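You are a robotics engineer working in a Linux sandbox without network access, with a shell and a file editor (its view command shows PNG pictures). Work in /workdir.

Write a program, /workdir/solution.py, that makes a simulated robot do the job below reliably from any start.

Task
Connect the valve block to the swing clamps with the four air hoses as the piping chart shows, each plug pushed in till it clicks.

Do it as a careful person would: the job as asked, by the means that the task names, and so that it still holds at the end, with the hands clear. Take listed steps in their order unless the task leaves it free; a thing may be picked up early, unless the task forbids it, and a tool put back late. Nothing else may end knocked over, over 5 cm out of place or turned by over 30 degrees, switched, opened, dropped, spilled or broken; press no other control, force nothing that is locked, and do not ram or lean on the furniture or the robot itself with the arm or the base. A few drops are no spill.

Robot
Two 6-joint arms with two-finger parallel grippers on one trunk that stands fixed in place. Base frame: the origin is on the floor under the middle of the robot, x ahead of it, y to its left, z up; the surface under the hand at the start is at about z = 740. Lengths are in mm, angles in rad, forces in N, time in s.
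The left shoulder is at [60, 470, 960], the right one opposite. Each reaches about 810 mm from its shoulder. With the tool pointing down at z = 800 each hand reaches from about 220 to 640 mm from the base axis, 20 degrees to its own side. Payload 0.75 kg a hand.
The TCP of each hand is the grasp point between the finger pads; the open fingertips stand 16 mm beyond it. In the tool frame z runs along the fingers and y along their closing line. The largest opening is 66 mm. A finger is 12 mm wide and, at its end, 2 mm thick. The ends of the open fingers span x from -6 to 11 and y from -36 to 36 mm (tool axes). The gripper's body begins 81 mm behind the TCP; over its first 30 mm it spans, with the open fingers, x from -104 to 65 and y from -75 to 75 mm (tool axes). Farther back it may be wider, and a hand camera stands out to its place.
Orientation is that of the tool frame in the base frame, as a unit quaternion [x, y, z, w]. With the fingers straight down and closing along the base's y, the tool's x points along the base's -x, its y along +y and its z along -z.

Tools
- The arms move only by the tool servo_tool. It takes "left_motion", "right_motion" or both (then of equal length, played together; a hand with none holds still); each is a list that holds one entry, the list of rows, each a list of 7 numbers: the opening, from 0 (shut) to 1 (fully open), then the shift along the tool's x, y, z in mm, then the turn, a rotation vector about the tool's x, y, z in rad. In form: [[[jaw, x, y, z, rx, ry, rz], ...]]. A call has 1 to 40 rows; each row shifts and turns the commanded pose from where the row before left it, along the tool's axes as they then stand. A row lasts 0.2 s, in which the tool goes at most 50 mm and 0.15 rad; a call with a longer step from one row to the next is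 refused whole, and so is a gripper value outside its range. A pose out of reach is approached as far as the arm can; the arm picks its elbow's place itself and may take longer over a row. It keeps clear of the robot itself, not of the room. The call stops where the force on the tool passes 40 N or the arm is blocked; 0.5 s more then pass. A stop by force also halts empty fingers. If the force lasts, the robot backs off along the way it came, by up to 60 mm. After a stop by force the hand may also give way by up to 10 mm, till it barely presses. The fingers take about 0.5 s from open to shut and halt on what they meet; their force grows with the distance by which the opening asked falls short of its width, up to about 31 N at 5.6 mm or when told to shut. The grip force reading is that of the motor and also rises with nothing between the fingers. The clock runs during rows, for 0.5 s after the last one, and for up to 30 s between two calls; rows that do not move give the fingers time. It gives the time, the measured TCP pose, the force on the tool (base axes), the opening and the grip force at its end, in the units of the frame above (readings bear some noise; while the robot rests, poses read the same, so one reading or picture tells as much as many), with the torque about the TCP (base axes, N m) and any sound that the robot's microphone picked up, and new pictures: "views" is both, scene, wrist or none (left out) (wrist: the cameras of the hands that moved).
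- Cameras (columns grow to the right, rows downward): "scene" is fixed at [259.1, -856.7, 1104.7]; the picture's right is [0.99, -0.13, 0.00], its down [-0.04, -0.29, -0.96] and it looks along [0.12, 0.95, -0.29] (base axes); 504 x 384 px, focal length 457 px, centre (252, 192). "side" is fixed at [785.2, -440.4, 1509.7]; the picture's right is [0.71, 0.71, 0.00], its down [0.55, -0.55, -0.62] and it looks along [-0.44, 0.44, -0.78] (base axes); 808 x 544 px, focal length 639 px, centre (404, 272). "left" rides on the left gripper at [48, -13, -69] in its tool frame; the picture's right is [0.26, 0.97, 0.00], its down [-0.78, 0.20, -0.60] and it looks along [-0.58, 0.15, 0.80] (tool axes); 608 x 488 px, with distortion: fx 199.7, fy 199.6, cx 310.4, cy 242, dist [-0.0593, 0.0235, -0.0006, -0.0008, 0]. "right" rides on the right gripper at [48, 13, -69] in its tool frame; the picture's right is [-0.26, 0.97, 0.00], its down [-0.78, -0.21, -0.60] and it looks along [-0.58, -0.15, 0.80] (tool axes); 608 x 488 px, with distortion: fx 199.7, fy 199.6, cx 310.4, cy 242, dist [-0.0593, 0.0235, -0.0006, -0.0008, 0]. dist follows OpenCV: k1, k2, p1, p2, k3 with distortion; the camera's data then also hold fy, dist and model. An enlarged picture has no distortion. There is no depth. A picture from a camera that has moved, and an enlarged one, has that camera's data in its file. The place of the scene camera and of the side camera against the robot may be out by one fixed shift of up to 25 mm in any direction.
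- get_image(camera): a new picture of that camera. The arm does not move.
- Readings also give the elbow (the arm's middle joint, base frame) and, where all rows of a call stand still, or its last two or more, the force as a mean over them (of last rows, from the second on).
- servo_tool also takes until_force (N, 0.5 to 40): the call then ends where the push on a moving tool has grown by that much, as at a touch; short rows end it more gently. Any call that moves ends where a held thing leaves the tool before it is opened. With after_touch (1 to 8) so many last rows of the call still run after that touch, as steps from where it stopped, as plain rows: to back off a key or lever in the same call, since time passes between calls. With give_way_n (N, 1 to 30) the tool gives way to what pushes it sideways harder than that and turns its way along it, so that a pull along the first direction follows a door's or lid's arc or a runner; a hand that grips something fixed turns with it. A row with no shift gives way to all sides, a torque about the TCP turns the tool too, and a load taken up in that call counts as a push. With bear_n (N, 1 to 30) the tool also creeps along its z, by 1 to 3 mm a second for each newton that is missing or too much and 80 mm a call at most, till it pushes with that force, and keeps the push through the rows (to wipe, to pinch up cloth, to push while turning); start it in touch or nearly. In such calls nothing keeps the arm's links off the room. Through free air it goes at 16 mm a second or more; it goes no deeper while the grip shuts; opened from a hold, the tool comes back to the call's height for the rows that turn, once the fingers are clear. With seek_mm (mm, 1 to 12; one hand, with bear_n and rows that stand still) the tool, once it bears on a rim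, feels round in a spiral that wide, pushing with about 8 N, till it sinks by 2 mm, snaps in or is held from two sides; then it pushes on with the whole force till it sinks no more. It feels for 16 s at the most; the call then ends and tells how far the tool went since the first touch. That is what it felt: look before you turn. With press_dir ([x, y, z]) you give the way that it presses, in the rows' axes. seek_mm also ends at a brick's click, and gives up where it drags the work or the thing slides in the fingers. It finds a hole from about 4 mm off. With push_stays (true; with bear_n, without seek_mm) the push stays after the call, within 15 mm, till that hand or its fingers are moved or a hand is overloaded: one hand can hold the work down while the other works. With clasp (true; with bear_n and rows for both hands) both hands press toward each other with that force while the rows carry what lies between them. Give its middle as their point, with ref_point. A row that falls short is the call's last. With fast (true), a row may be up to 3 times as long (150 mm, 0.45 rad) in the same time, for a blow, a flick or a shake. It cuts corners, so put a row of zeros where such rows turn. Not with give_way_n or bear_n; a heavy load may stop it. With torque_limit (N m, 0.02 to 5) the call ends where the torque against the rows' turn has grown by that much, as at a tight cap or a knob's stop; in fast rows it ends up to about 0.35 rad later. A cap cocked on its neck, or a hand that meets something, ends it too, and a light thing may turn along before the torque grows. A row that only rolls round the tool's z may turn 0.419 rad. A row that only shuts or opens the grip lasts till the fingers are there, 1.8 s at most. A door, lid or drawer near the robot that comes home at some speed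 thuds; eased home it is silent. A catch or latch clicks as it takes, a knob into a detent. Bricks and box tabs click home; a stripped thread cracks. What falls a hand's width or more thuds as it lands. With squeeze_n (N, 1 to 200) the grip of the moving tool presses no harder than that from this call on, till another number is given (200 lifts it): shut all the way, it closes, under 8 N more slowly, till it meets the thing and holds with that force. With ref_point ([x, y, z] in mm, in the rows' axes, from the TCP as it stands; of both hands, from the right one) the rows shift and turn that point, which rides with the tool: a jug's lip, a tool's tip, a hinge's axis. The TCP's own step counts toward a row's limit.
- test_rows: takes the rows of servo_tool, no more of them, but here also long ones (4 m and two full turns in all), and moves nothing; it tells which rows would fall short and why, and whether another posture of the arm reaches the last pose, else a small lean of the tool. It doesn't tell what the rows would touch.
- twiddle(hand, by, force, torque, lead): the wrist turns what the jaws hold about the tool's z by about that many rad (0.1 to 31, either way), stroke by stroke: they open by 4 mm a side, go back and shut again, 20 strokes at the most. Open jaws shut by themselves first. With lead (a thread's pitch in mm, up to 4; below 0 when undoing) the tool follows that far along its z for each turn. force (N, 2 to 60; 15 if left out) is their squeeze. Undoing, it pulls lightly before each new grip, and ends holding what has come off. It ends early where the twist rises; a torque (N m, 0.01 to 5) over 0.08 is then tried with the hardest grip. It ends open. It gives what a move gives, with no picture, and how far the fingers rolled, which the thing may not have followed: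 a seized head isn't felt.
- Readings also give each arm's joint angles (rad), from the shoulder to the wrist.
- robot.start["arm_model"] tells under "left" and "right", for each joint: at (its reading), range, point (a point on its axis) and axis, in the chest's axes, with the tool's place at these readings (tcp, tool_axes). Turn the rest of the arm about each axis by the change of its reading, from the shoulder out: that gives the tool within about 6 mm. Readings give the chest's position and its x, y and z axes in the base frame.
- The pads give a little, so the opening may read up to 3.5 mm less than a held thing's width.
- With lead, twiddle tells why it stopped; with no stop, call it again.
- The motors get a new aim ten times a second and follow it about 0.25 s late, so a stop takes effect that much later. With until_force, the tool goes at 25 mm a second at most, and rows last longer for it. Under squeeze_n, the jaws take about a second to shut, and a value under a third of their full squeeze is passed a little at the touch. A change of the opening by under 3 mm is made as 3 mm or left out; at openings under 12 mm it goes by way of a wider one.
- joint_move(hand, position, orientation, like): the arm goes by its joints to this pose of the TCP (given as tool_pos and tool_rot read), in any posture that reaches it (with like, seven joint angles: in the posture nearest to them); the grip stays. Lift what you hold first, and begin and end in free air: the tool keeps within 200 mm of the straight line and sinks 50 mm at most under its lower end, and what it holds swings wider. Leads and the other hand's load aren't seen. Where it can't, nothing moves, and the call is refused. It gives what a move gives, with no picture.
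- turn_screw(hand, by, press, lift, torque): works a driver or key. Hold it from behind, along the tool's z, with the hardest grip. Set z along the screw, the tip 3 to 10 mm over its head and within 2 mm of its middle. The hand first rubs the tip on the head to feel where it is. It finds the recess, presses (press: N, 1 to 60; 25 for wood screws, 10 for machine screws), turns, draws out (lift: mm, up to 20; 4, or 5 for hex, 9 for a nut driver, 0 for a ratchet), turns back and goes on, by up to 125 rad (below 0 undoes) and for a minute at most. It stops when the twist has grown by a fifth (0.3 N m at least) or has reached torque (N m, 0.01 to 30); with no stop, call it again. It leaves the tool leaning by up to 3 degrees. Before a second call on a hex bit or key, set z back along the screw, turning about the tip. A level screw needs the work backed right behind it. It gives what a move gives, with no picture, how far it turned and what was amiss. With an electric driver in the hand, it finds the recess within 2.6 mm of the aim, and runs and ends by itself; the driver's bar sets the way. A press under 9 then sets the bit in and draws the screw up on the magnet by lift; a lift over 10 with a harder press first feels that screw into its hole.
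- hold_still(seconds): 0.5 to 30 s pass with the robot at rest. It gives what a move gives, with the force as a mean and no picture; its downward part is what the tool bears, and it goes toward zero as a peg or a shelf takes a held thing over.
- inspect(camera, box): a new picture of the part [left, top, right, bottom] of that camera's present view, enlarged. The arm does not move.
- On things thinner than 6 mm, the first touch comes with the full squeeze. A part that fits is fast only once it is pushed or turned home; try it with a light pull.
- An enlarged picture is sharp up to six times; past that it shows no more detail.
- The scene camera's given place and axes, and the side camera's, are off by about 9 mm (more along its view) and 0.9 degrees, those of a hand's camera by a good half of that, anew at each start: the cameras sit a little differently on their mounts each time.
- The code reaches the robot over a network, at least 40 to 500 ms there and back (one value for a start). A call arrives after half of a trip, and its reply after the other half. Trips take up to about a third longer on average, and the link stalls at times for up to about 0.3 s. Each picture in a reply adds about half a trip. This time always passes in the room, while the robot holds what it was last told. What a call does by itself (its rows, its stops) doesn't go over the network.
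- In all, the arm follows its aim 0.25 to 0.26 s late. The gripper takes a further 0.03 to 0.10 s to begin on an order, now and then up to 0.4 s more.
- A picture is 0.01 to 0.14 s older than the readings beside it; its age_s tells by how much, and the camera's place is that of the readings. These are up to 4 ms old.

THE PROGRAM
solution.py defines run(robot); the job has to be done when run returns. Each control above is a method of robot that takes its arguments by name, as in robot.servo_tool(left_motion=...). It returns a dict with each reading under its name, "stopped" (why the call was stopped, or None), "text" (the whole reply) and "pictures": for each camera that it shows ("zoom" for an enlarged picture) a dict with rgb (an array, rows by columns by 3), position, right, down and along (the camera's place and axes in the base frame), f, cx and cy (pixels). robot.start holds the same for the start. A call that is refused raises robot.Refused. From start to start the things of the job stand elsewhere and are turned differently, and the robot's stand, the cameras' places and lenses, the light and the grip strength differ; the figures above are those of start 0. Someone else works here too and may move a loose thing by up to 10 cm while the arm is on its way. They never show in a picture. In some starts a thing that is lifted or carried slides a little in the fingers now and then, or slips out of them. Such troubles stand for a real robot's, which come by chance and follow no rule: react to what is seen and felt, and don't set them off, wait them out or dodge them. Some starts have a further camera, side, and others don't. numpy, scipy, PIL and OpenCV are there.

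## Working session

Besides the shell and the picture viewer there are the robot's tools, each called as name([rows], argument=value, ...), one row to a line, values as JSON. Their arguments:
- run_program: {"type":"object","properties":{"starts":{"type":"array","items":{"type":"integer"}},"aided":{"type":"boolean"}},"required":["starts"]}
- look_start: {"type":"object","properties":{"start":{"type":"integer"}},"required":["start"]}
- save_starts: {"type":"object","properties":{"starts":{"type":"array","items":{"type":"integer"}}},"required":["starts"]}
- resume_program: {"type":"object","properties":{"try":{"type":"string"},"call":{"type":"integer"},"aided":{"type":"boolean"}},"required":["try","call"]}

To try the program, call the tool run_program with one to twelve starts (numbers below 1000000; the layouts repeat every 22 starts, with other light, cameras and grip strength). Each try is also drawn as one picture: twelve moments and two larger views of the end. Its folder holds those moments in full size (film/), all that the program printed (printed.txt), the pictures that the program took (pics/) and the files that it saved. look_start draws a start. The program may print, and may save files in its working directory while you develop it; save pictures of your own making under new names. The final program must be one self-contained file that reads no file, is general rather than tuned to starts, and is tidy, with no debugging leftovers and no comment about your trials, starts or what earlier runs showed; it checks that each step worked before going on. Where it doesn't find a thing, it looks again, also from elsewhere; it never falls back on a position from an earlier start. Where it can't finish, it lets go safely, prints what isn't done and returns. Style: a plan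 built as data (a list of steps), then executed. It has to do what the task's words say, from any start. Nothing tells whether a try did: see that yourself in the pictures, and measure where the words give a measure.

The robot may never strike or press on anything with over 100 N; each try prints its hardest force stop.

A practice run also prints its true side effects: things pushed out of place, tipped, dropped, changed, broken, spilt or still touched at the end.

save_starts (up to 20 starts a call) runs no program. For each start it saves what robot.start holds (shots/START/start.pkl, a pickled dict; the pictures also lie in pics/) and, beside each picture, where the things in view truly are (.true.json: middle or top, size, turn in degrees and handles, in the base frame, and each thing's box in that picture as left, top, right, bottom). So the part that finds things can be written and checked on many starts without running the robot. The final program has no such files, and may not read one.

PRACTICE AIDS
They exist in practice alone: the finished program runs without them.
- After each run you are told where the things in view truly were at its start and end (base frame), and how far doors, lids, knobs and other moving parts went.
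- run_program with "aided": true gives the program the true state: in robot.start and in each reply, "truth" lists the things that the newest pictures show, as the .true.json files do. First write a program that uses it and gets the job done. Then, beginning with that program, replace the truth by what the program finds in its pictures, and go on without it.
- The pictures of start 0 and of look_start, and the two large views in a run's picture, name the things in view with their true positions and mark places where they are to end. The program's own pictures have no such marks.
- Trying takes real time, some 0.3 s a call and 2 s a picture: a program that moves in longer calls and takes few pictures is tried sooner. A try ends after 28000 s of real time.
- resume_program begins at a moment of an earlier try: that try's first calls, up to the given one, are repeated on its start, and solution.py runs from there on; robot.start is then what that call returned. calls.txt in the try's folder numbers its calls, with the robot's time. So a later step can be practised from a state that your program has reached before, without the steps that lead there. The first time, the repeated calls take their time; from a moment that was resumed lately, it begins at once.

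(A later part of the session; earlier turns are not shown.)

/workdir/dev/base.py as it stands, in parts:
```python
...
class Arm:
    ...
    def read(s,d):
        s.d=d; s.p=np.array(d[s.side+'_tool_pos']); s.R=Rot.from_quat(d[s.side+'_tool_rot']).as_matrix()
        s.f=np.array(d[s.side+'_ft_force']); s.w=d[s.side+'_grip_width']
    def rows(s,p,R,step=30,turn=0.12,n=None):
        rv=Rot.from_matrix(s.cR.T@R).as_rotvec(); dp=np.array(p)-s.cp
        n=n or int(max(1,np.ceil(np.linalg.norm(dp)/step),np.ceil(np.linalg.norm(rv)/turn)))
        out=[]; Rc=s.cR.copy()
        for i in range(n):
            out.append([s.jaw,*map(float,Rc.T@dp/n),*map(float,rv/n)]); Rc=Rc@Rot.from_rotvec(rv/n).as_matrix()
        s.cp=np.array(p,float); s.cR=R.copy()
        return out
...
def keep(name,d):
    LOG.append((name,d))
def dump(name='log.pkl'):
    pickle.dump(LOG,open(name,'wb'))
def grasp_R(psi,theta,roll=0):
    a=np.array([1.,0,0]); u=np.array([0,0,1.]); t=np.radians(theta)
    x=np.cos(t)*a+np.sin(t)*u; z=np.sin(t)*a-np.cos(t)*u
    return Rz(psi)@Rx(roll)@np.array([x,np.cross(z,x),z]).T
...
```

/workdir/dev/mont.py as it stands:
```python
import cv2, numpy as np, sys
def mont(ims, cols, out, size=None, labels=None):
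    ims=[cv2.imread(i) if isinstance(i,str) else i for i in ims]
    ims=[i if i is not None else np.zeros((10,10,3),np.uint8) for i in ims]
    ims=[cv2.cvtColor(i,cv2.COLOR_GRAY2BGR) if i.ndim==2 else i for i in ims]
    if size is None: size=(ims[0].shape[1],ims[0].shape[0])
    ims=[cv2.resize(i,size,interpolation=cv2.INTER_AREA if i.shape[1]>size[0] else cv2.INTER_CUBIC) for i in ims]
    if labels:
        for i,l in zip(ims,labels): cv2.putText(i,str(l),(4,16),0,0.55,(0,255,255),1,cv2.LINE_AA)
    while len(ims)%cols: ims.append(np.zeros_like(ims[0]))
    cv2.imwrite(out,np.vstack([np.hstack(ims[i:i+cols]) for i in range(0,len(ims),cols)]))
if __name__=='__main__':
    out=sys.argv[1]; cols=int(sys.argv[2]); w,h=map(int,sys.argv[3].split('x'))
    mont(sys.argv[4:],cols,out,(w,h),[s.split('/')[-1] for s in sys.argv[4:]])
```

View /workdir/v/a.png

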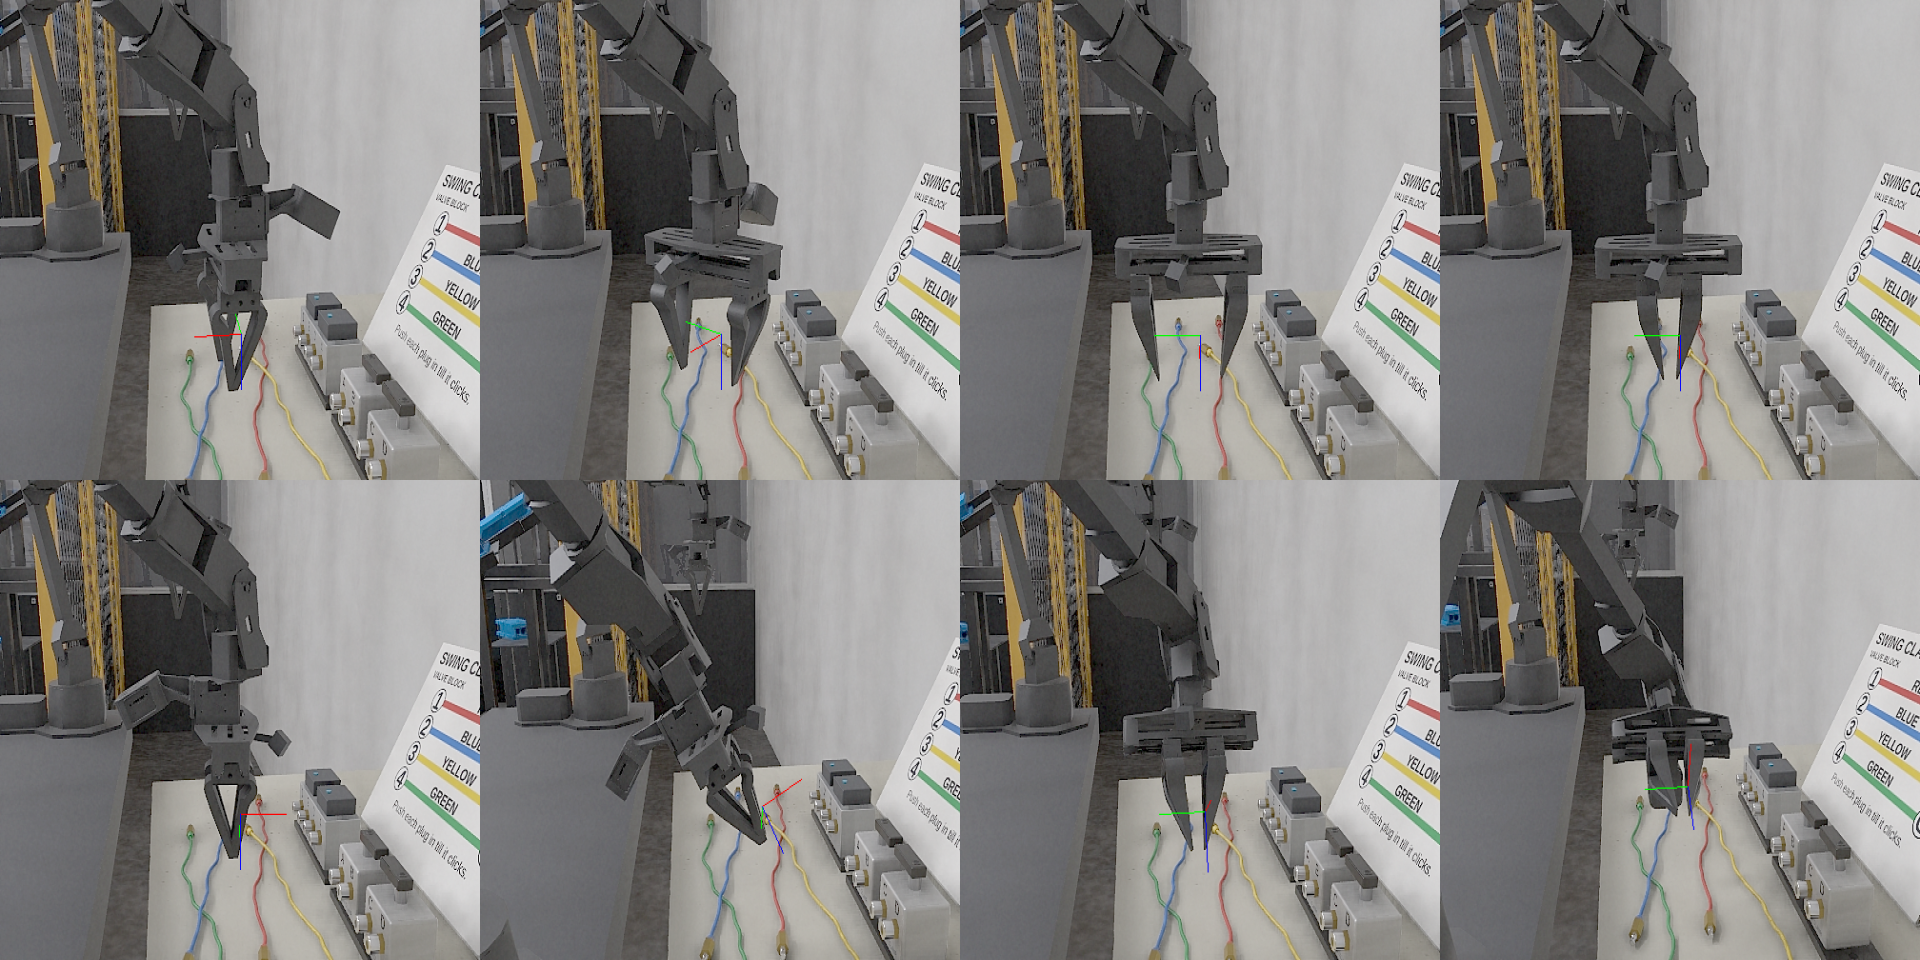

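```bash
cd /workdir; ls -l --time-style=full-iso runs/010_start*/solution.py runs/010_start*/printed.txt runs/010_start*/log.pkl; cat > dev/e13.py <<'EOF'
def run(robot):
    keep('start',{k:v for k,v in robot.start.items()})
    arms=[Arm(robot,'left'),Arm(robot,'right')]
    def both(poses,name=None,step=45):
        n=max(int(max(1,np.ceil(np.linalg.norm(np.array(p)-a.cp)/step),np.ceil(np.linalg.norm(Rot.from_matrix(a.cR.T@R).as_rotvec())/.14))) for a,(p,R) in zip(arms,poses))
        m={a.side+'_motion':[a.rows(p,R,n=n)] for a,(p,R) in zip(arms,poses)}
        d=robot.servo_tool(**m,views='wrist' if name else 'none')
        for a in arms: a.read(d)
        print(name,[a.p-a.cp for a in arms],d['stopped'],[l for l in d['text'].split('\n') if 'reach' in l])
        if name: keep(name,d)
    def zooms(name,box):
        for a in arms: keep(name+'_'+a.side,robot.inspect(camera=a.side,box=box)['pictures']['zoom'])
    both([([360,200,1020],grasp_R(90,0)),([360,-300,1020],grasp_R(-90,0))])
    both([([340,150,960],grasp_R(0,5)),([340,-250,960],grasp_R(0,5))],'table'); zooms('fingers',[190,130,430,322])
    both([([370,120,900],grasp_R(0,50)),([370,-180,900],grasp_R(0,50))],'ports'); zooms('ports',[110,10,510,330])
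    both([([440,120,1000],grasp_R(0,80)),([440,-180,1000],grasp_R(0,80))],'chart')
    dump()
EOF
cat dev/base.py dev/e13.py > solution.py
```

```text
-rw-r--r-- 1 agent agent 156430 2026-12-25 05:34:07.179837359 +0000 runs/010_start0/log.pkl
-rw-r--r-- 1 agent agent      0 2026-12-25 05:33:11.829006239 +0000 runs/010_start0/printed.txt
-rw-r--r-- 1 agent agent   4300 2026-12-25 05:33:11.321445126 +0000 runs/010_start0/solution.py
-rw-r--r-- 1 agent agent 156542 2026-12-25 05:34:17.617479185 +0000 runs/010_start1/log.pkl
-rw-r--r-- 1 agent agent      0 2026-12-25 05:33:11.387537104 +0000 runs/010_start1/printed.txt
-rw-r--r-- 1 agent agent   4300 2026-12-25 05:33:10.878747680 +0000 runs/010_start1/solution.py
-rw-r--r-- 1 agent agent 156500 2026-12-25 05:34:16.168898719 +0000 runs/010_start2/log.pkl
-rw-r--r-- 1 agent agent      0 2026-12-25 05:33:10.068851590 +0000 runs/010_start2/printed.txt
-rw-r--r-- 1 agent agent   4300 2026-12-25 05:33:09.544525365 +0000 runs/010_start2/solution.py
```

run_program(starts=[0,3])

```text
start 0: the program ran to its end; ended at 10 s after 8 calls; force stops 0; side effects: none; picture: runs/017_start0/film.png
truly, at the start (base frame, mm): red air hose middle [419.0, -2.0, 743.0]; red hose plug middle [458.0, 240.0, 747.0], turned 63.0 degrees; red hose plug middle [381.0, -244.0, 747.0], turned 33.0 degrees; blue air hose middle [336.0, -2.0, 745.0]; blue hose plug middle [371.0, 239.0, 747.0], turned 44.0 degrees; blue hose plug middle [281.0, -242.0, 747.0], turned -95.0 degrees; yellow air hose middle [452.0, -127.0, 744.0]; yellow hose plug middle [410.0, 114.0, 747.0], turned -71.0 degrees; yellow hose plug middle [475.0, -371.0, 747.0], turned 70.0 degrees; green air hose middle [310.0, -125.0, 743.0]; green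 hose plug middle [306.0, 118.0, 747.0], turned -174.0 degrees; green hose plug middle [317.0, -368.0, 747.0], turned 158.0 degrees
truly, at the end (base frame, mm): red air hose middle [419.0, -2.0, 743.0]; red hose plug middle [458.0, 240.0, 747.0], turned 63.0 degrees; red hose plug middle [381.0, -244.0, 747.0], turned 33.0 degrees; blue air hose middle [336.0, -2.0, 745.0]; blue hose plug middle [371.0, 239.0, 747.0], turned 44.0 degrees; blue hose plug middle [281.0, -242.0, 747.0], turned -95.0 degrees; yellow air hose middle [452.0, -127.0, 744.0]; yellow hose plug middle [410.0, 114.0, 747.0], turned -71.0 degrees; yellow hose plug middle [475.0, -371.0, 747.0], turned 70.0 degrees; green air hose middle [310.0, -125.0, 743.0]; green hose plug middle [306.0, 118.0, 747.0], turned -174.0 degrees; green hose plug middle [317.0, -368.0, 747.0], turned 158.0 degrees; piping chart middle [749.0, -70.0, 873.0], turned -89.0 degrees
None [array([-1. , -3.6, -1.6]), array([0.9, 1.8, 2.7])] None []
table [array([ 2. , -0.2,  5.8]), array([1.4, 0.4, 4.7])] None []
ports [array([ 1.9, -1.8,  4.2]), array([1.9, 3.3, 5.2])] None []
chart [array([-2.9,  1.5,  0. ]), array([-3.5,  0.4,  0.9])] None []

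start 3: the program ran to its end; ended at 12 s after 8 calls; force stops 0; side effects: none; picture: runs/017_start3/film.png
truly, at the start (base frame, mm): red air hose middle [314.0, -65.0, 743.0]; red hose plug middle [326.0, 179.0, 747.0], turned 11.0 degrees; red hose plug middle [302.0, -310.0, 747.0], turned 14.0 degrees; blue air hose middle [345.0, -177.0, 744.0]; blue hose plug middle [286.0, 58.0, 747.0], turned -66.0 degrees; blue hose plug middle [365.0, -422.0, 747.0], turned 24.0 degrees; yellow air hose middle [429.0, -176.0, 745.0]; yellow hose plug middle [392.0, 65.0, 747.0], turned 39.0 degrees; yellow hose plug middle [491.0, -413.0, 747.0], turned -74.0 degrees; green air hose middle [480.0, -205.0, 743.0]; green hose plug middle [473.0, 36.0, 747.0], turned -169.0 degrees; green hose plug middle [436.0, -445.0, 747.0], turned 152.0 degrees
truly, at the end (base frame, mm): red air hose middle [314.0, -65.0, 743.0]; red hose plug middle [326.0, 179.0, 747.0], turned 11.0 degrees; red hose plug middle [302.0, -310.0, 747.0], turned 14.0 degrees; blue air hose middle [345.0, -177.0, 744.0]; blue hose plug middle [286.0, 58.0, 747.0], turned -66.0 degrees; blue hose plug middle [365.0, -422.0, 747.0], turned 24.0 degrees; yellow air hose middle [429.0, -176.0, 745.0]; yellow hose plug middle [392.0, 65.0, 747.0], turned 39.0 degrees; yellow hose plug middle [491.0, -413.0, 747.0], turned -74.0 degrees; green air hose middle [480.0, -205.0, 743.0]; green hose plug middle [473.0, 36.0, 747.0], turned -169.0 degrees; green hose plug middle [436.0, -445.0, 747.0], turned 152.0 degrees; piping chart middle [764.0, -161.0, 873.0], turned -98.0 degrees
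None [array([-0.4, -1.6, -2.4]), array([ 2.8, -0.3, -1.6])] None []
table [array([2.3, 1.2, 6.3]), array([ 3. , -0.1,  4.8])] None []
ports [array([ 2.4, -1.3,  7. ]), array([4.1, 0.4, 3.7])] None []
chart [array([-3.4,  0.2,  0.3]), array([-1.2,  0.5, -1.8])] None []
```

```bash
cd /workdir; cat runs/017_start0/printed.txt; ls runs/017_start0/pics/*.png; python3 dev/mont.py v/a.png 4 480x385 $(ls runs/017_start0/pics/*.png | grep -v 000_)
```

```text
None [array([-1. , -3.6, -1.6]), array([0.9, 1.8, 2.7])] None []
table [array([ 2. , -0.2,  5.8]), array([1.4, 0.4, 4.7])] None []
ports [array([ 1.9, -1.8,  4.2]), array([1.9, 3.3, 5.2])] None []
chart [array([-2.9,  1.5,  0. ]), array([-3.5,  0.4,  0.9])] None []
runs/017_start0/pics/000_left.png
runs/017_start0/pics/000_right.png
runs/017_start0/pics/000_scene.png
runs/017_start0/pics/000_side.png
runs/017_start0/pics/002_left.png
runs/017_start0/pics/002_right.png
runs/017_start0/pics/004_zoom.png
runs/017_start0/pics/005_zoom.png
runs/017_start0/pics/006_left.png
runs/017_start0/pics/006_right.png
runs/017_start0/pics/007_zoom.png
runs/017_start0/pics/008_zoom.png
runs/017_start0/pics/009_left.png
runs/017_start0/pics/009_right.png
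```

View /workdir/v/a.png

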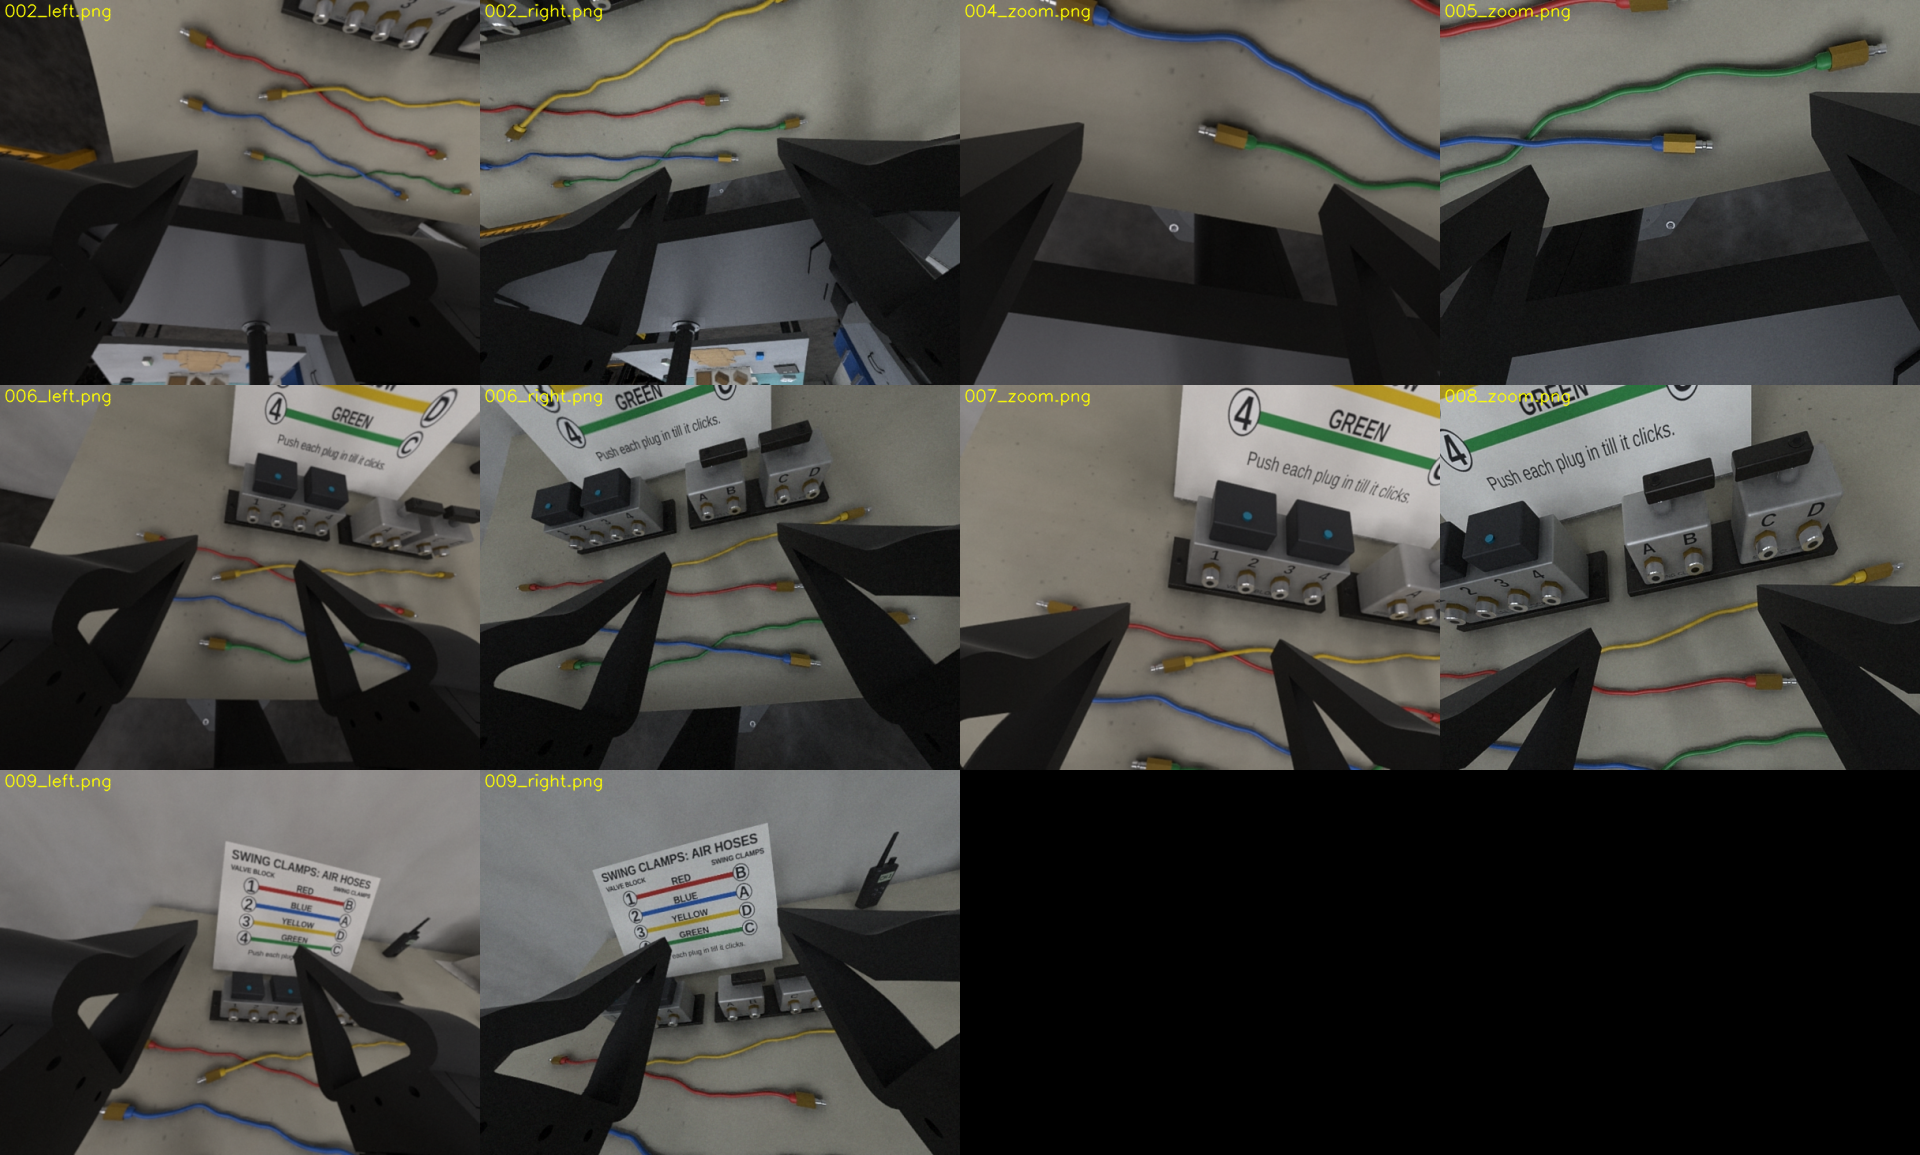

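```bash
cd /workdir; python3 - <<'EOF'
s=open('dev/e13.py').read()
i=s.index("    both([([360,200,1020]")
s=s[:i].replace("        print(name,","        if d['stopped'] or 'reach' in d['text']: print(name,")+'''    both([([360,200,1020],grasp_R(90,0)),([360,-300,1020],grasp_R(-90,0))])
    both([([330,150,930],grasp_R(0,25)),([330,-250,930],grasp_R(0,25))],'cal'); zooms('fingers',[170,110,450,334])
    for a in arms: a.jaw=0
    both([([350,70,850],grasp_R(0,45)),([350,-200,850],grasp_R(0,45))],'ports'); zooms('ports',[90,0,530,260])
    both([([440,70,960],grasp_R(0,72)),([440,-200,960],grasp_R(0,72))],'chart')
    both([([350,230,1000],grasp_R(0,10)),([350,-330,1000],grasp_R(0,10))],'table')
    dump()
'''
open('dev/e13.py','w').write(s)
EOF
cat dev/base.py dev/e13.py > solution.py
```

```text
(no output)
```

run_program(starts=[0,1,2,3,4,5,6,7,8,9,10])

```text
start 0: the program ran to its end; ended at 12 s after 9 calls; force stops 0; side effects: none; picture: runs/018_start0/film.png
truly, at the start (base frame, mm): red air hose middle [419.0, -2.0, 743.0]; red hose plug middle [458.0, 240.0, 747.0], turned 63.0 degrees; red hose plug middle [381.0, -244.0, 747.0], turned 33.0 degrees; blue air hose middle [336.0, -2.0, 745.0]; blue hose plug middle [371.0, 239.0, 747.0], turned 44.0 degrees; blue hose plug middle [281.0, -242.0, 747.0], turned -95.0 degrees; yellow air hose middle [452.0, -127.0, 744.0]; yellow hose plug middle [410.0, 114.0, 747.0], turned -71.0 degrees; yellow hose plug middle [475.0, -371.0, 747.0], turned 70.0 degrees; green air hose middle [310.0, -125.0, 743.0]; green hose plug middle [306.0, 118.0, 747.0], turned -174.0 degrees; green hose plug middle [317.0, -368.0, 747.0], turned 158.0 degrees
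truly, at the end (base frame, mm): red air hose middle [419.0, -2.0, 743.0]; red hose plug middle [458.0, 240.0, 747.0], turned 63.0 degrees; red hose plug middle [381.0, -244.0, 747.0], turned 33.0 degrees; blue air hose middle [336.0, -2.0, 745.0]; blue hose plug middle [371.0, 239.0, 747.0], turned 44.0 degrees; blue hose plug middle [281.0, -242.0, 747.0], turned -95.0 degrees; yellow air hose middle [452.0, -127.0, 744.0]; yellow hose plug middle [410.0, 114.0, 747.0], turned -71.0 degrees; yellow hose plug middle [475.0, -371.0, 747.0], turned 70.0 degrees; green air hose middle [310.0, -125.0, 743.0]; green hose plug middle [306.0, 118.0, 747.0], turned -174.0 degrees; green hose plug middle [317.0, -368.0, 747.0], turned 158.0 degrees

start 1: the program ran to its end; ended at 14 s after 9 calls; force stops 0; side effects: none; picture: runs/018_start1/film.png
truly, at the start (base frame, mm): red air hose middle [330.0, -16.0, 744.0]; red hose plug middle [331.0, 229.0, 747.0], turned 1.0 degrees; red hose plug middle [332.0, -261.0, 747.0], turned -89.0 degrees; blue air hose middle [346.0, -188.0, 744.0]; blue hose plug middle [405.0, 49.0, 747.0], turned -103.0 degrees; blue hose plug middle [289.0, -427.0, 747.0], turned -4.0 degrees; yellow air hose middle [357.0, -91.0, 746.0]; yellow hose plug middle [363.0, 148.0, 747.0], turned -105.0 degrees; yellow hose plug middle [400.0, -329.0, 747.0], turned 74.0 degrees; green air hose middle [403.0, 2.0, 743.0]; green hose plug middle [392.0, 248.0, 747.0], turned 131.0 degrees; green hose plug middle [434.0, -241.0, 747.0], turned 146.0 degrees; piping chart middle [710.0, 53.0, 873.0], turned -102.0 degrees
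truly, at the end (base frame, mm): red air hose middle [330.0, -16.0, 744.0]; red hose plug middle [331.0, 229.0, 747.0], turned 1.0 degrees; red hose plug middle [332.0, -261.0, 747.0], turned -89.0 degrees; blue air hose middle [346.0, -188.0, 744.0]; blue hose plug middle [405.0, 49.0, 747.0], turned -103.0 degrees; blue hose plug middle [289.0, -427.0, 747.0], turned -4.0 degrees; yellow air hose middle [357.0, -91.0, 746.0]; yellow hose plug middle [363.0, 148.0, 747.0], turned -105.0 degrees; yellow hose plug middle [400.0, -329.0, 747.0], turned 74.0 degrees; green air hose middle [403.0, 2.0, 743.0]; green hose plug middle [392.0, 248.0, 747.0], turned 131.0 degrees; green hose plug middle [434.0, -241.0, 747.0], turned 146.0 degrees; ramp shoe middle [380.0, -660.0, 759.0], turned 90.0 degrees; flat shoe middle [480.0, -660.0, 759.0], turned -86.0 degrees; piping chart middle [710.0, 53.0, 873.0], turned -102.0 degrees

start 2: the program ran to its end; ended at 15 s after 9 calls; force stops 0; side effects: none; picture: runs/018_start2/film.png
truly, at the start (base frame, mm): red air hose middle [387.0, -65.0, 744.0]; red hose plug middle [402.0, 180.0, 747.0], turned 78.0 degrees; red hose plug middle [367.0, -310.0, 747.0], turned -95.0 degrees; blue air hose middle [307.0, -239.0, 743.0]; blue hose plug middle [266.0, 2.0, 747.0], turned 34.0 degrees; blue hose plug middle [351.0, -481.0, 747.0], turned 59.0 degrees; yellow air hose middle [470.0, -25.0, 743.0]; yellow hose plug middle [468.0, 221.0, 747.0], turned 49.0 degrees; yellow hose plug middle [476.0, -270.0, 747.0], turned 135.0 degrees; green air hose middle [374.0, -224.0, 743.0]; green hose plug middle [314.0, 13.0, 747.0], turned -165.0 degrees; green hose plug middle [436.0, -460.0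, 747.0], turned -152.0 degrees; piping chart middle [740.0, -178.0, 873.0], turned -85.0 degrees
truly, at the end (base frame, mm): red air hose middle [387.0, -65.0, 744.0]; red hose plug middle [402.0, 180.0, 747.0], turned 78.0 degrees; red hose plug middle [367.0, -310.0, 747.0], turned -95.0 degrees; blue air hose middle [307.0, -239.0, 743.0]; blue hose plug middle [266.0, 2.0, 747.0], turned 34.0 degrees; blue hose plug middle [351.0, -481.0, 747.0], turned 59.0 degrees; yellow air hose middle [470.0, -25.0, 743.0]; yellow hose plug middle [468.0, 221.0, 747.0], turned 49.0 degrees; yellow hose plug middle [476.0, -270.0, 747.0], turned 135.0 degrees; green air hose middle [374.0, -224.0, 743.0]; green hose plug middle [314.0, 13.0, 747.0], turned -165.0 degrees; green hose plug middle [436.0, -460.0, 747.0], turned -152.0 degrees; piping chart middle [740.0, -178.0, 873.0], turned -85.0 degrees

start 3: the program ran to its end; ended at 14 s after 9 calls; force stops 0; side effects: none; picture: runs/018_start3/film.png
truly, at the start (base frame, mm): red air hose middle [314.0, -65.0, 743.0]; red hose plug middle [326.0, 179.0, 747.0], turned 11.0 degrees; red hose plug middle [302.0, -310.0, 747.0], turned 14.0 degrees; blue air hose middle [345.0, -177.0, 744.0]; blue hose plug middle [286.0, 58.0, 747.0], turned -66.0 degrees; blue hose plug middle [365.0, -422.0, 747.0], turned 24.0 degrees; yellow air hose middle [429.0, -176.0, 745.0]; yellow hose plug middle [392.0, 65.0, 747.0], turned 39.0 degrees; yellow hose plug middle [491.0, -413.0, 747.0], turned -74.0 degrees; green air hose middle [480.0, -205.0, 743.0]; green hose plug middle [473.0, 36.0, 747.0], turned -169.0 degrees; green hose plug middle [436.0, -445.0, 747.0], turned 152.0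 degrees
truly, at the end (base frame, mm): red air hose middle [314.0, -65.0, 743.0]; red hose plug middle [326.0, 179.0, 747.0], turned 11.0 degrees; red hose plug middle [302.0, -310.0, 747.0], turned 14.0 degrees; blue air hose middle [345.0, -177.0, 744.0]; blue hose plug middle [286.0, 58.0, 747.0], turned -66.0 degrees; blue hose plug middle [365.0, -422.0, 747.0], turned 24.0 degrees; yellow air hose middle [429.0, -176.0, 745.0]; yellow hose plug middle [392.0, 65.0, 747.0], turned 39.0 degrees; yellow hose plug middle [491.0, -413.0, 747.0], turned -74.0 degrees; green air hose middle [480.0, -205.0, 743.0]; green hose plug middle [473.0, 36.0, 747.0], turned -169.0 degrees; green hose plug middle [436.0, -445.0, 747.0], turned 152.0 degrees

start 4: the program ran to its end; ended at 11 s after 9 calls; force stops 0; side effects: none; picture: runs/018_start4/film.png
truly, at the start (base frame, mm): red air hose middle [337.0, -1.0, 743.0]; red hose plug middle [324.0, 244.0, 747.0], turned 72.0 degrees; red hose plug middle [361.0, -243.0, 747.0], turned -80.0 degrees; blue air hose middle [281.0, -59.0, 743.0]; blue hose plug middle [275.0, 186.0, 747.0], turned 26.0 degrees; blue hose plug middle [291.0, -305.0, 747.0], turned 50.0 degrees; yellow air hose middle [472.0, 1.0, 743.0]; yellow hose plug middle [500.0, 245.0, 747.0], turned 42.0 degrees; yellow hose plug middle [449.0, -243.0, 747.0], turned 128.0 degrees; green air hose middle [358.0, -212.0, 743.0]; green hose plug middle [309.0, 21.0, 747.0], turned 91.0 degrees; green hose plug middle [431.0, -442.0, 747.0], turned 176.0 degrees; piping chart middle [722.0, -172.0, 873.0], turned -101.0 degrees
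truly, at the end (base frame, mm): red air hose middle [337.0, -1.0, 743.0]; red hose plug middle [324.0, 244.0, 747.0], turned 72.0 degrees; red hose plug middle [361.0, -243.0, 747.0], turned -80.0 degrees; blue air hose middle [281.0, -59.0, 743.0]; blue hose plug middle [275.0, 186.0, 747.0], turned 26.0 degrees; blue hose plug middle [291.0, -305.0, 747.0], turned 50.0 degrees; yellow air hose middle [472.0, 1.0, 743.0]; yellow hose plug middle [500.0, 245.0, 747.0], turned 42.0 degrees; yellow hose plug middle [449.0, -243.0, 747.0], turned 128.0 degrees; green air hose middle [358.0, -212.0, 743.0]; green hose plug middle [309.0, 21.0, 747.0], turned 91.0 degrees; green hose plug middle [431.0, -442.0, 747.0], turned 176.0 degrees; piping chart middle [722.0, -172.0, 873.0], turned -101.0 degrees

start 5: the program ran to its end; ended at 17 s after 9 calls; force stops 0; side effects: none; picture: runs/018_start5/film.png
truly, at the start (base frame, mm): red air hose middle [418.0, 6.0, 745.0]; red hose plug middle [354.0, 236.0, 747.0], turned -61.0 degrees; red hose plug middle [441.0, -236.0, 747.0], turned 41.0 degrees; blue air hose middle [321.0, -63.0, 743.0]; blue hose plug middle [327.0, 182.0, 747.0], turned 23.0 degrees; blue hose plug middle [320.0, -309.0, 747.0], turned 48.0 degrees; yellow air hose middle [538.0, 12.0, 743.0]; yellow hose plug middle [576.0, 255.0, 747.0], turned 65.0 degrees; yellow hose plug middle [511.0, -232.0, 747.0], turned 96.0 degrees; green air hose middle [388.0, -6.0, 743.0]; green hose plug middle [412.0, 237.0, 747.0], turned 147.0 degrees; green hose plug middle [375.0, -251.0, 747.0], turned 169.0 degrees
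truly, at the end (base frame, mm): red air hose middle [418.0, 6.0, 745.0]; red hose plug middle [354.0, 236.0, 747.0], turned -61.0 degrees; red hose plug middle [441.0, -236.0, 747.0], turned 41.0 degrees; blue air hose middle [321.0, -63.0, 743.0]; blue hose plug middle [327.0, 182.0, 747.0], turned 23.0 degrees; blue hose plug middle [320.0, -309.0, 747.0], turned 48.0 degrees; yellow air hose middle [538.0, 12.0, 743.0]; yellow hose plug middle [576.0, 255.0, 747.0], turned 65.0 degrees; yellow hose plug middle [511.0, -232.0, 747.0], turned 96.0 degrees; green air hose middle [388.0, -6.0, 743.0]; green hose plug middle [412.0, 237.0, 747.0], turned 147.0 degrees; green hose plug middle [375.0, -251.0, 747.0], turned 169.0 degrees

start 6: the program ran to its end; ended at 13 s after 9 calls; force stops 0; side effects: none; picture: runs/018_start6/film.png
truly, at the start (base frame, mm): red air hose middle [494.0, -205.0, 743.0]; red hose plug middle [472.0, 39.0, 747.0], turned 59.0 degrees; red hose plug middle [516.0, -450.0, 747.0], turned 39.0 degrees; blue air hose middle [286.0, -87.0, 743.0]; blue hose plug middle [296.0, 157.0, 747.0], turned 22.0 degrees; blue hose plug middle [280.0, -333.0, 747.0], turned 47.0 degrees; yellow air hose middle [413.0, 28.0, 743.0]; yellow hose plug middle [432.0, 273.0, 747.0], turned 44.0 degrees; yellow hose plug middle [399.0, -217.0, 747.0], turned 130.0 degrees; green air hose middle [347.0, -151.0, 743.0]; green hose plug middle [347.0, 94.0, 747.0], turned 152.0 degrees; green hose plug middle [349.0, -397.0, 747.0], turned 154.0 degrees
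truly, at the end (base frame, mm): red air hose middle [494.0, -205.0, 743.0]; red hose plug middle [472.0, 39.0, 747.0], turned 59.0 degrees; red hose plug middle [516.0, -450.0, 747.0], turned 39.0 degrees; blue air hose middle [286.0, -87.0, 743.0]; blue hose plug middle [296.0, 157.0, 747.0], turned 22.0 degrees; blue hose plug middle [280.0, -333.0, 747.0], turned 47.0 degrees; yellow air hose middle [413.0, 28.0, 743.0]; yellow hose plug middle [432.0, 273.0, 747.0], turned 44.0 degrees; yellow hose plug middle [399.0, -217.0, 747.0], turned 130.0 degrees; green air hose middle [347.0, -151.0, 743.0]; green hose plug middle [347.0, 94.0, 747.0], turned 152.0 degrees; green hose plug middle [349.0, -397.0, 747.0], turned 154.0 degrees

start 7: the program ran to its end; ended at 14 s after 9 calls; force stops 0; side effects: none; picture: runs/018_start7/film.png
truly, at the start (base frame, mm): red air hose middle [446.0, -132.0, 743.0]; red hose plug middle [472.0, 113.0, 747.0], turned 48.0 degrees; red hose plug middle [421.0, -376.0, 747.0], turned 28.0 degrees; blue air hose middle [326.0, -125.0, 743.0]; blue hose plug middle [348.0, 119.0, 747.0], turned 25.0 degrees; blue hose plug middle [308.0, -371.0, 747.0], turned 53.0 degrees; yellow air hose middle [410.0, -24.0, 743.0]; yellow hose plug middle [417.0, 222.0, 747.0], turned 47.0 degrees; yellow hose plug middle [407.0, -269.0, 747.0], turned 133.0 degrees; green air hose middle [358.0, 46.0, 743.0]; green hose plug middle [391.0, 289.0, 747.0], turned 142.0 degrees; green hose plug middle [326.0, -198.0, 747.0], turned 143.0 degrees
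truly, at the end (base frame, mm): red air hose middle [446.0, -132.0, 743.0]; red hose plug middle [472.0, 113.0, 747.0], turned 48.0 degrees; red hose plug middle [421.0, -376.0, 747.0], turned 28.0 degrees; blue air hose middle [326.0, -125.0, 743.0]; blue hose plug middle [348.0, 119.0, 747.0], turned 25.0 degrees; blue hose plug middle [308.0, -371.0, 747.0], turned 53.0 degrees; yellow air hose middle [410.0, -24.0, 743.0]; yellow hose plug middle [417.0, 222.0, 747.0], turned 47.0 degrees; yellow hose plug middle [407.0, -269.0, 747.0], turned 133.0 degrees; green air hose middle [358.0, 46.0, 743.0]; green hose plug middle [391.0, 289.0, 747.0], turned 142.0 degrees; green hose plug middle [326.0, -198.0, 747.0], turned 143.0 degrees; ramp shoe middle [430.0, -660.0, 759.0], turned 90.0 degrees

start 8: the program ran to its end; ended at 15 s after 9 calls; force stops 0; side effects: none; picture: runs/018_start8/film.png
truly, at the start (base frame, mm): red air hose middle [422.0, 72.0, 743.0]; red hose plug middle [430.0, 318.0, 747.0], turned 61.0 degrees; red hose plug middle [408.0, -173.0, 747.0], turned 37.0 degrees; blue air hose middle [326.0, -154.0, 745.0]; blue hose plug middle [390.0, 82.0, 747.0], turned 76.0 degrees; blue hose plug middle [259.0, -391.0, 747.0], turned 49.0 degrees; yellow air hose middle [436.0, 6.0, 743.0]; yellow hose plug middle [457.0, 251.0, 747.0], turned 67.0 degrees; yellow hose plug middle [419.0, -239.0, 747.0], turned 115.0 degrees; green air hose middle [324.0, -126.0, 743.0]; green hose plug middle [272.0, 114.0, 747.0], turned 179.0 degrees; green hose plug middle [377.0, -365.0, 747.0], turned 171.0 degrees
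truly, at the end (base frame, mm): red air hose middle [422.0, 72.0, 743.0]; red hose plug middle [430.0, 318.0, 747.0], turned 61.0 degrees; red hose plug middle [408.0, -173.0, 747.0], turned 37.0 degrees; blue air hose middle [326.0, -154.0, 745.0]; blue hose plug middle [390.0, 82.0, 747.0], turned 76.0 degrees; blue hose plug middle [259.0, -391.0, 747.0], turned 49.0 degrees; yellow air hose middle [436.0, 6.0, 743.0]; yellow hose plug middle [457.0, 251.0, 747.0], turned 67.0 degrees; yellow hose plug middle [419.0, -239.0, 747.0], turned 115.0 degrees; green air hose middle [324.0, -126.0, 743.0]; green hose plug middle [272.0, 114.0, 747.0], turned 179.0 degrees; green hose plug middle [377.0, -365.0, 747.0], turned 171.0 degrees; ramp shoe middle [380.0, -660.0, 759.0], turned 90.0 degrees; flat shoe middle [480.0, -660.0, 759.0], turned -86.0 degrees; piping chart middle [713.0, 28.0, 873.0], turned -83.0 degrees

start 9: the program ran to its end; ended at 16 s after 9 calls; force stops 0; side effects: none; picture: runs/018_start9/film.png
truly, at the start (base frame, mm): red air hose middle [431.0, -30.0, 743.0]; red hose plug middle [453.0, 215.0, 747.0], turned 49.0 degrees; red hose plug middle [411.0, -274.0, 747.0], turned 29.0 degrees; blue air hose middle [318.0, 19.0, 743.0]; blue hose plug middle [370.0, 252.0, 747.0], turned 22.0 degrees; blue hose plug middle [255.0, -217.0, 747.0], turned 59.0 degrees; yellow air hose middle [364.0, -76.0, 746.0]; yellow hose plug middle [310.0, 159.0, 747.0], turned 24.0 degrees; yellow hose plug middle [338.0, -314.0, 747.0], turned 162.0 degrees; green air hose middle [345.0, -180.0, 744.0]; green hose plug middle [299.0, 59.0, 747.0], turned -83.0 degrees; green hose plug middle [375.0, -419.0, 747.0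], turned 163.0 degrees
truly, at the end (base frame, mm): red air hose middle [431.0, -30.0, 743.0]; red hose plug middle [453.0, 215.0, 747.0], turned 49.0 degrees; red hose plug middle [411.0, -274.0, 747.0], turned 29.0 degrees; blue air hose middle [318.0, 19.0, 743.0]; blue hose plug middle [370.0, 252.0, 747.0], turned 22.0 degrees; blue hose plug middle [255.0, -217.0, 747.0], turned 59.0 degrees; yellow air hose middle [364.0, -76.0, 746.0]; yellow hose plug middle [310.0, 159.0, 747.0], turned 24.0 degrees; yellow hose plug middle [338.0, -314.0, 747.0], turned 162.0 degrees; green air hose middle [345.0, -180.0, 744.0]; green hose plug middle [299.0, 59.0, 747.0], turned -83.0 degrees; green hose plug middle [375.0, -419.0, 747.0], turned 163.0 degrees; ramp shoe middle [380.0, -710.0, 759.0], turned 90.0 degrees

start 10: the program ran to its end; ended at 17 s after 9 calls; force stops 0; side effects: none; picture: runs/018_start10/film.png
truly, at the start (base frame, mm): red air hose middle [378.0, -67.0, 743.0]; red hose plug middle [429.0, 173.0, 747.0], turned 42.0 degrees; red hose plug middle [328.0, -307.0, 747.0], turned 22.0 degrees; blue air hose middle [303.0, -212.0, 743.0]; blue hose plug middle [298.0, 33.0, 747.0], turned 25.0 degrees; blue hose plug middle [311.0, -458.0, 747.0], turned 50.0 degrees; yellow air hose middle [422.0, -185.0, 743.0]; yellow hose plug middle [429.0, 61.0, 747.0], turned 47.0 degrees; yellow hose plug middle [420.0, -430.0, 747.0], turned 133.0 degrees; green air hose middle [247.0, -44.0, 743.0]; green hose plug middle [244.0, 201.0, 747.0], turned 153.0 degrees; green hose plug middle [251.0, -290.0, 747.0], turned 155.0 degrees; piping chart middle [705.0, -25.0, 873.0], turned -103.0 degrees
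truly, at the end (base frame, mm): red air hose middle [378.0, -67.0, 743.0]; red hose plug middle [429.0, 173.0, 747.0], turned 42.0 degrees; red hose plug middle [328.0, -307.0, 747.0], turned 22.0 degrees; blue air hose middle [303.0, -212.0, 743.0]; blue hose plug middle [298.0, 33.0, 747.0], turned 25.0 degrees; blue hose plug middle [311.0, -458.0, 747.0], turned 50.0 degrees; yellow air hose middle [422.0, -185.0, 743.0]; yellow hose plug middle [429.0, 61.0, 747.0], turned 47.0 degrees; yellow hose plug middle [420.0, -430.0, 747.0], turned 133.0 degrees; green air hose middle [247.0, -44.0, 743.0]; green hose plug middle [244.0, 201.0, 747.0], turned 153.0 degrees; green hose plug middle [251.0, -290.0, 747.0], turned 155.0 degrees
```

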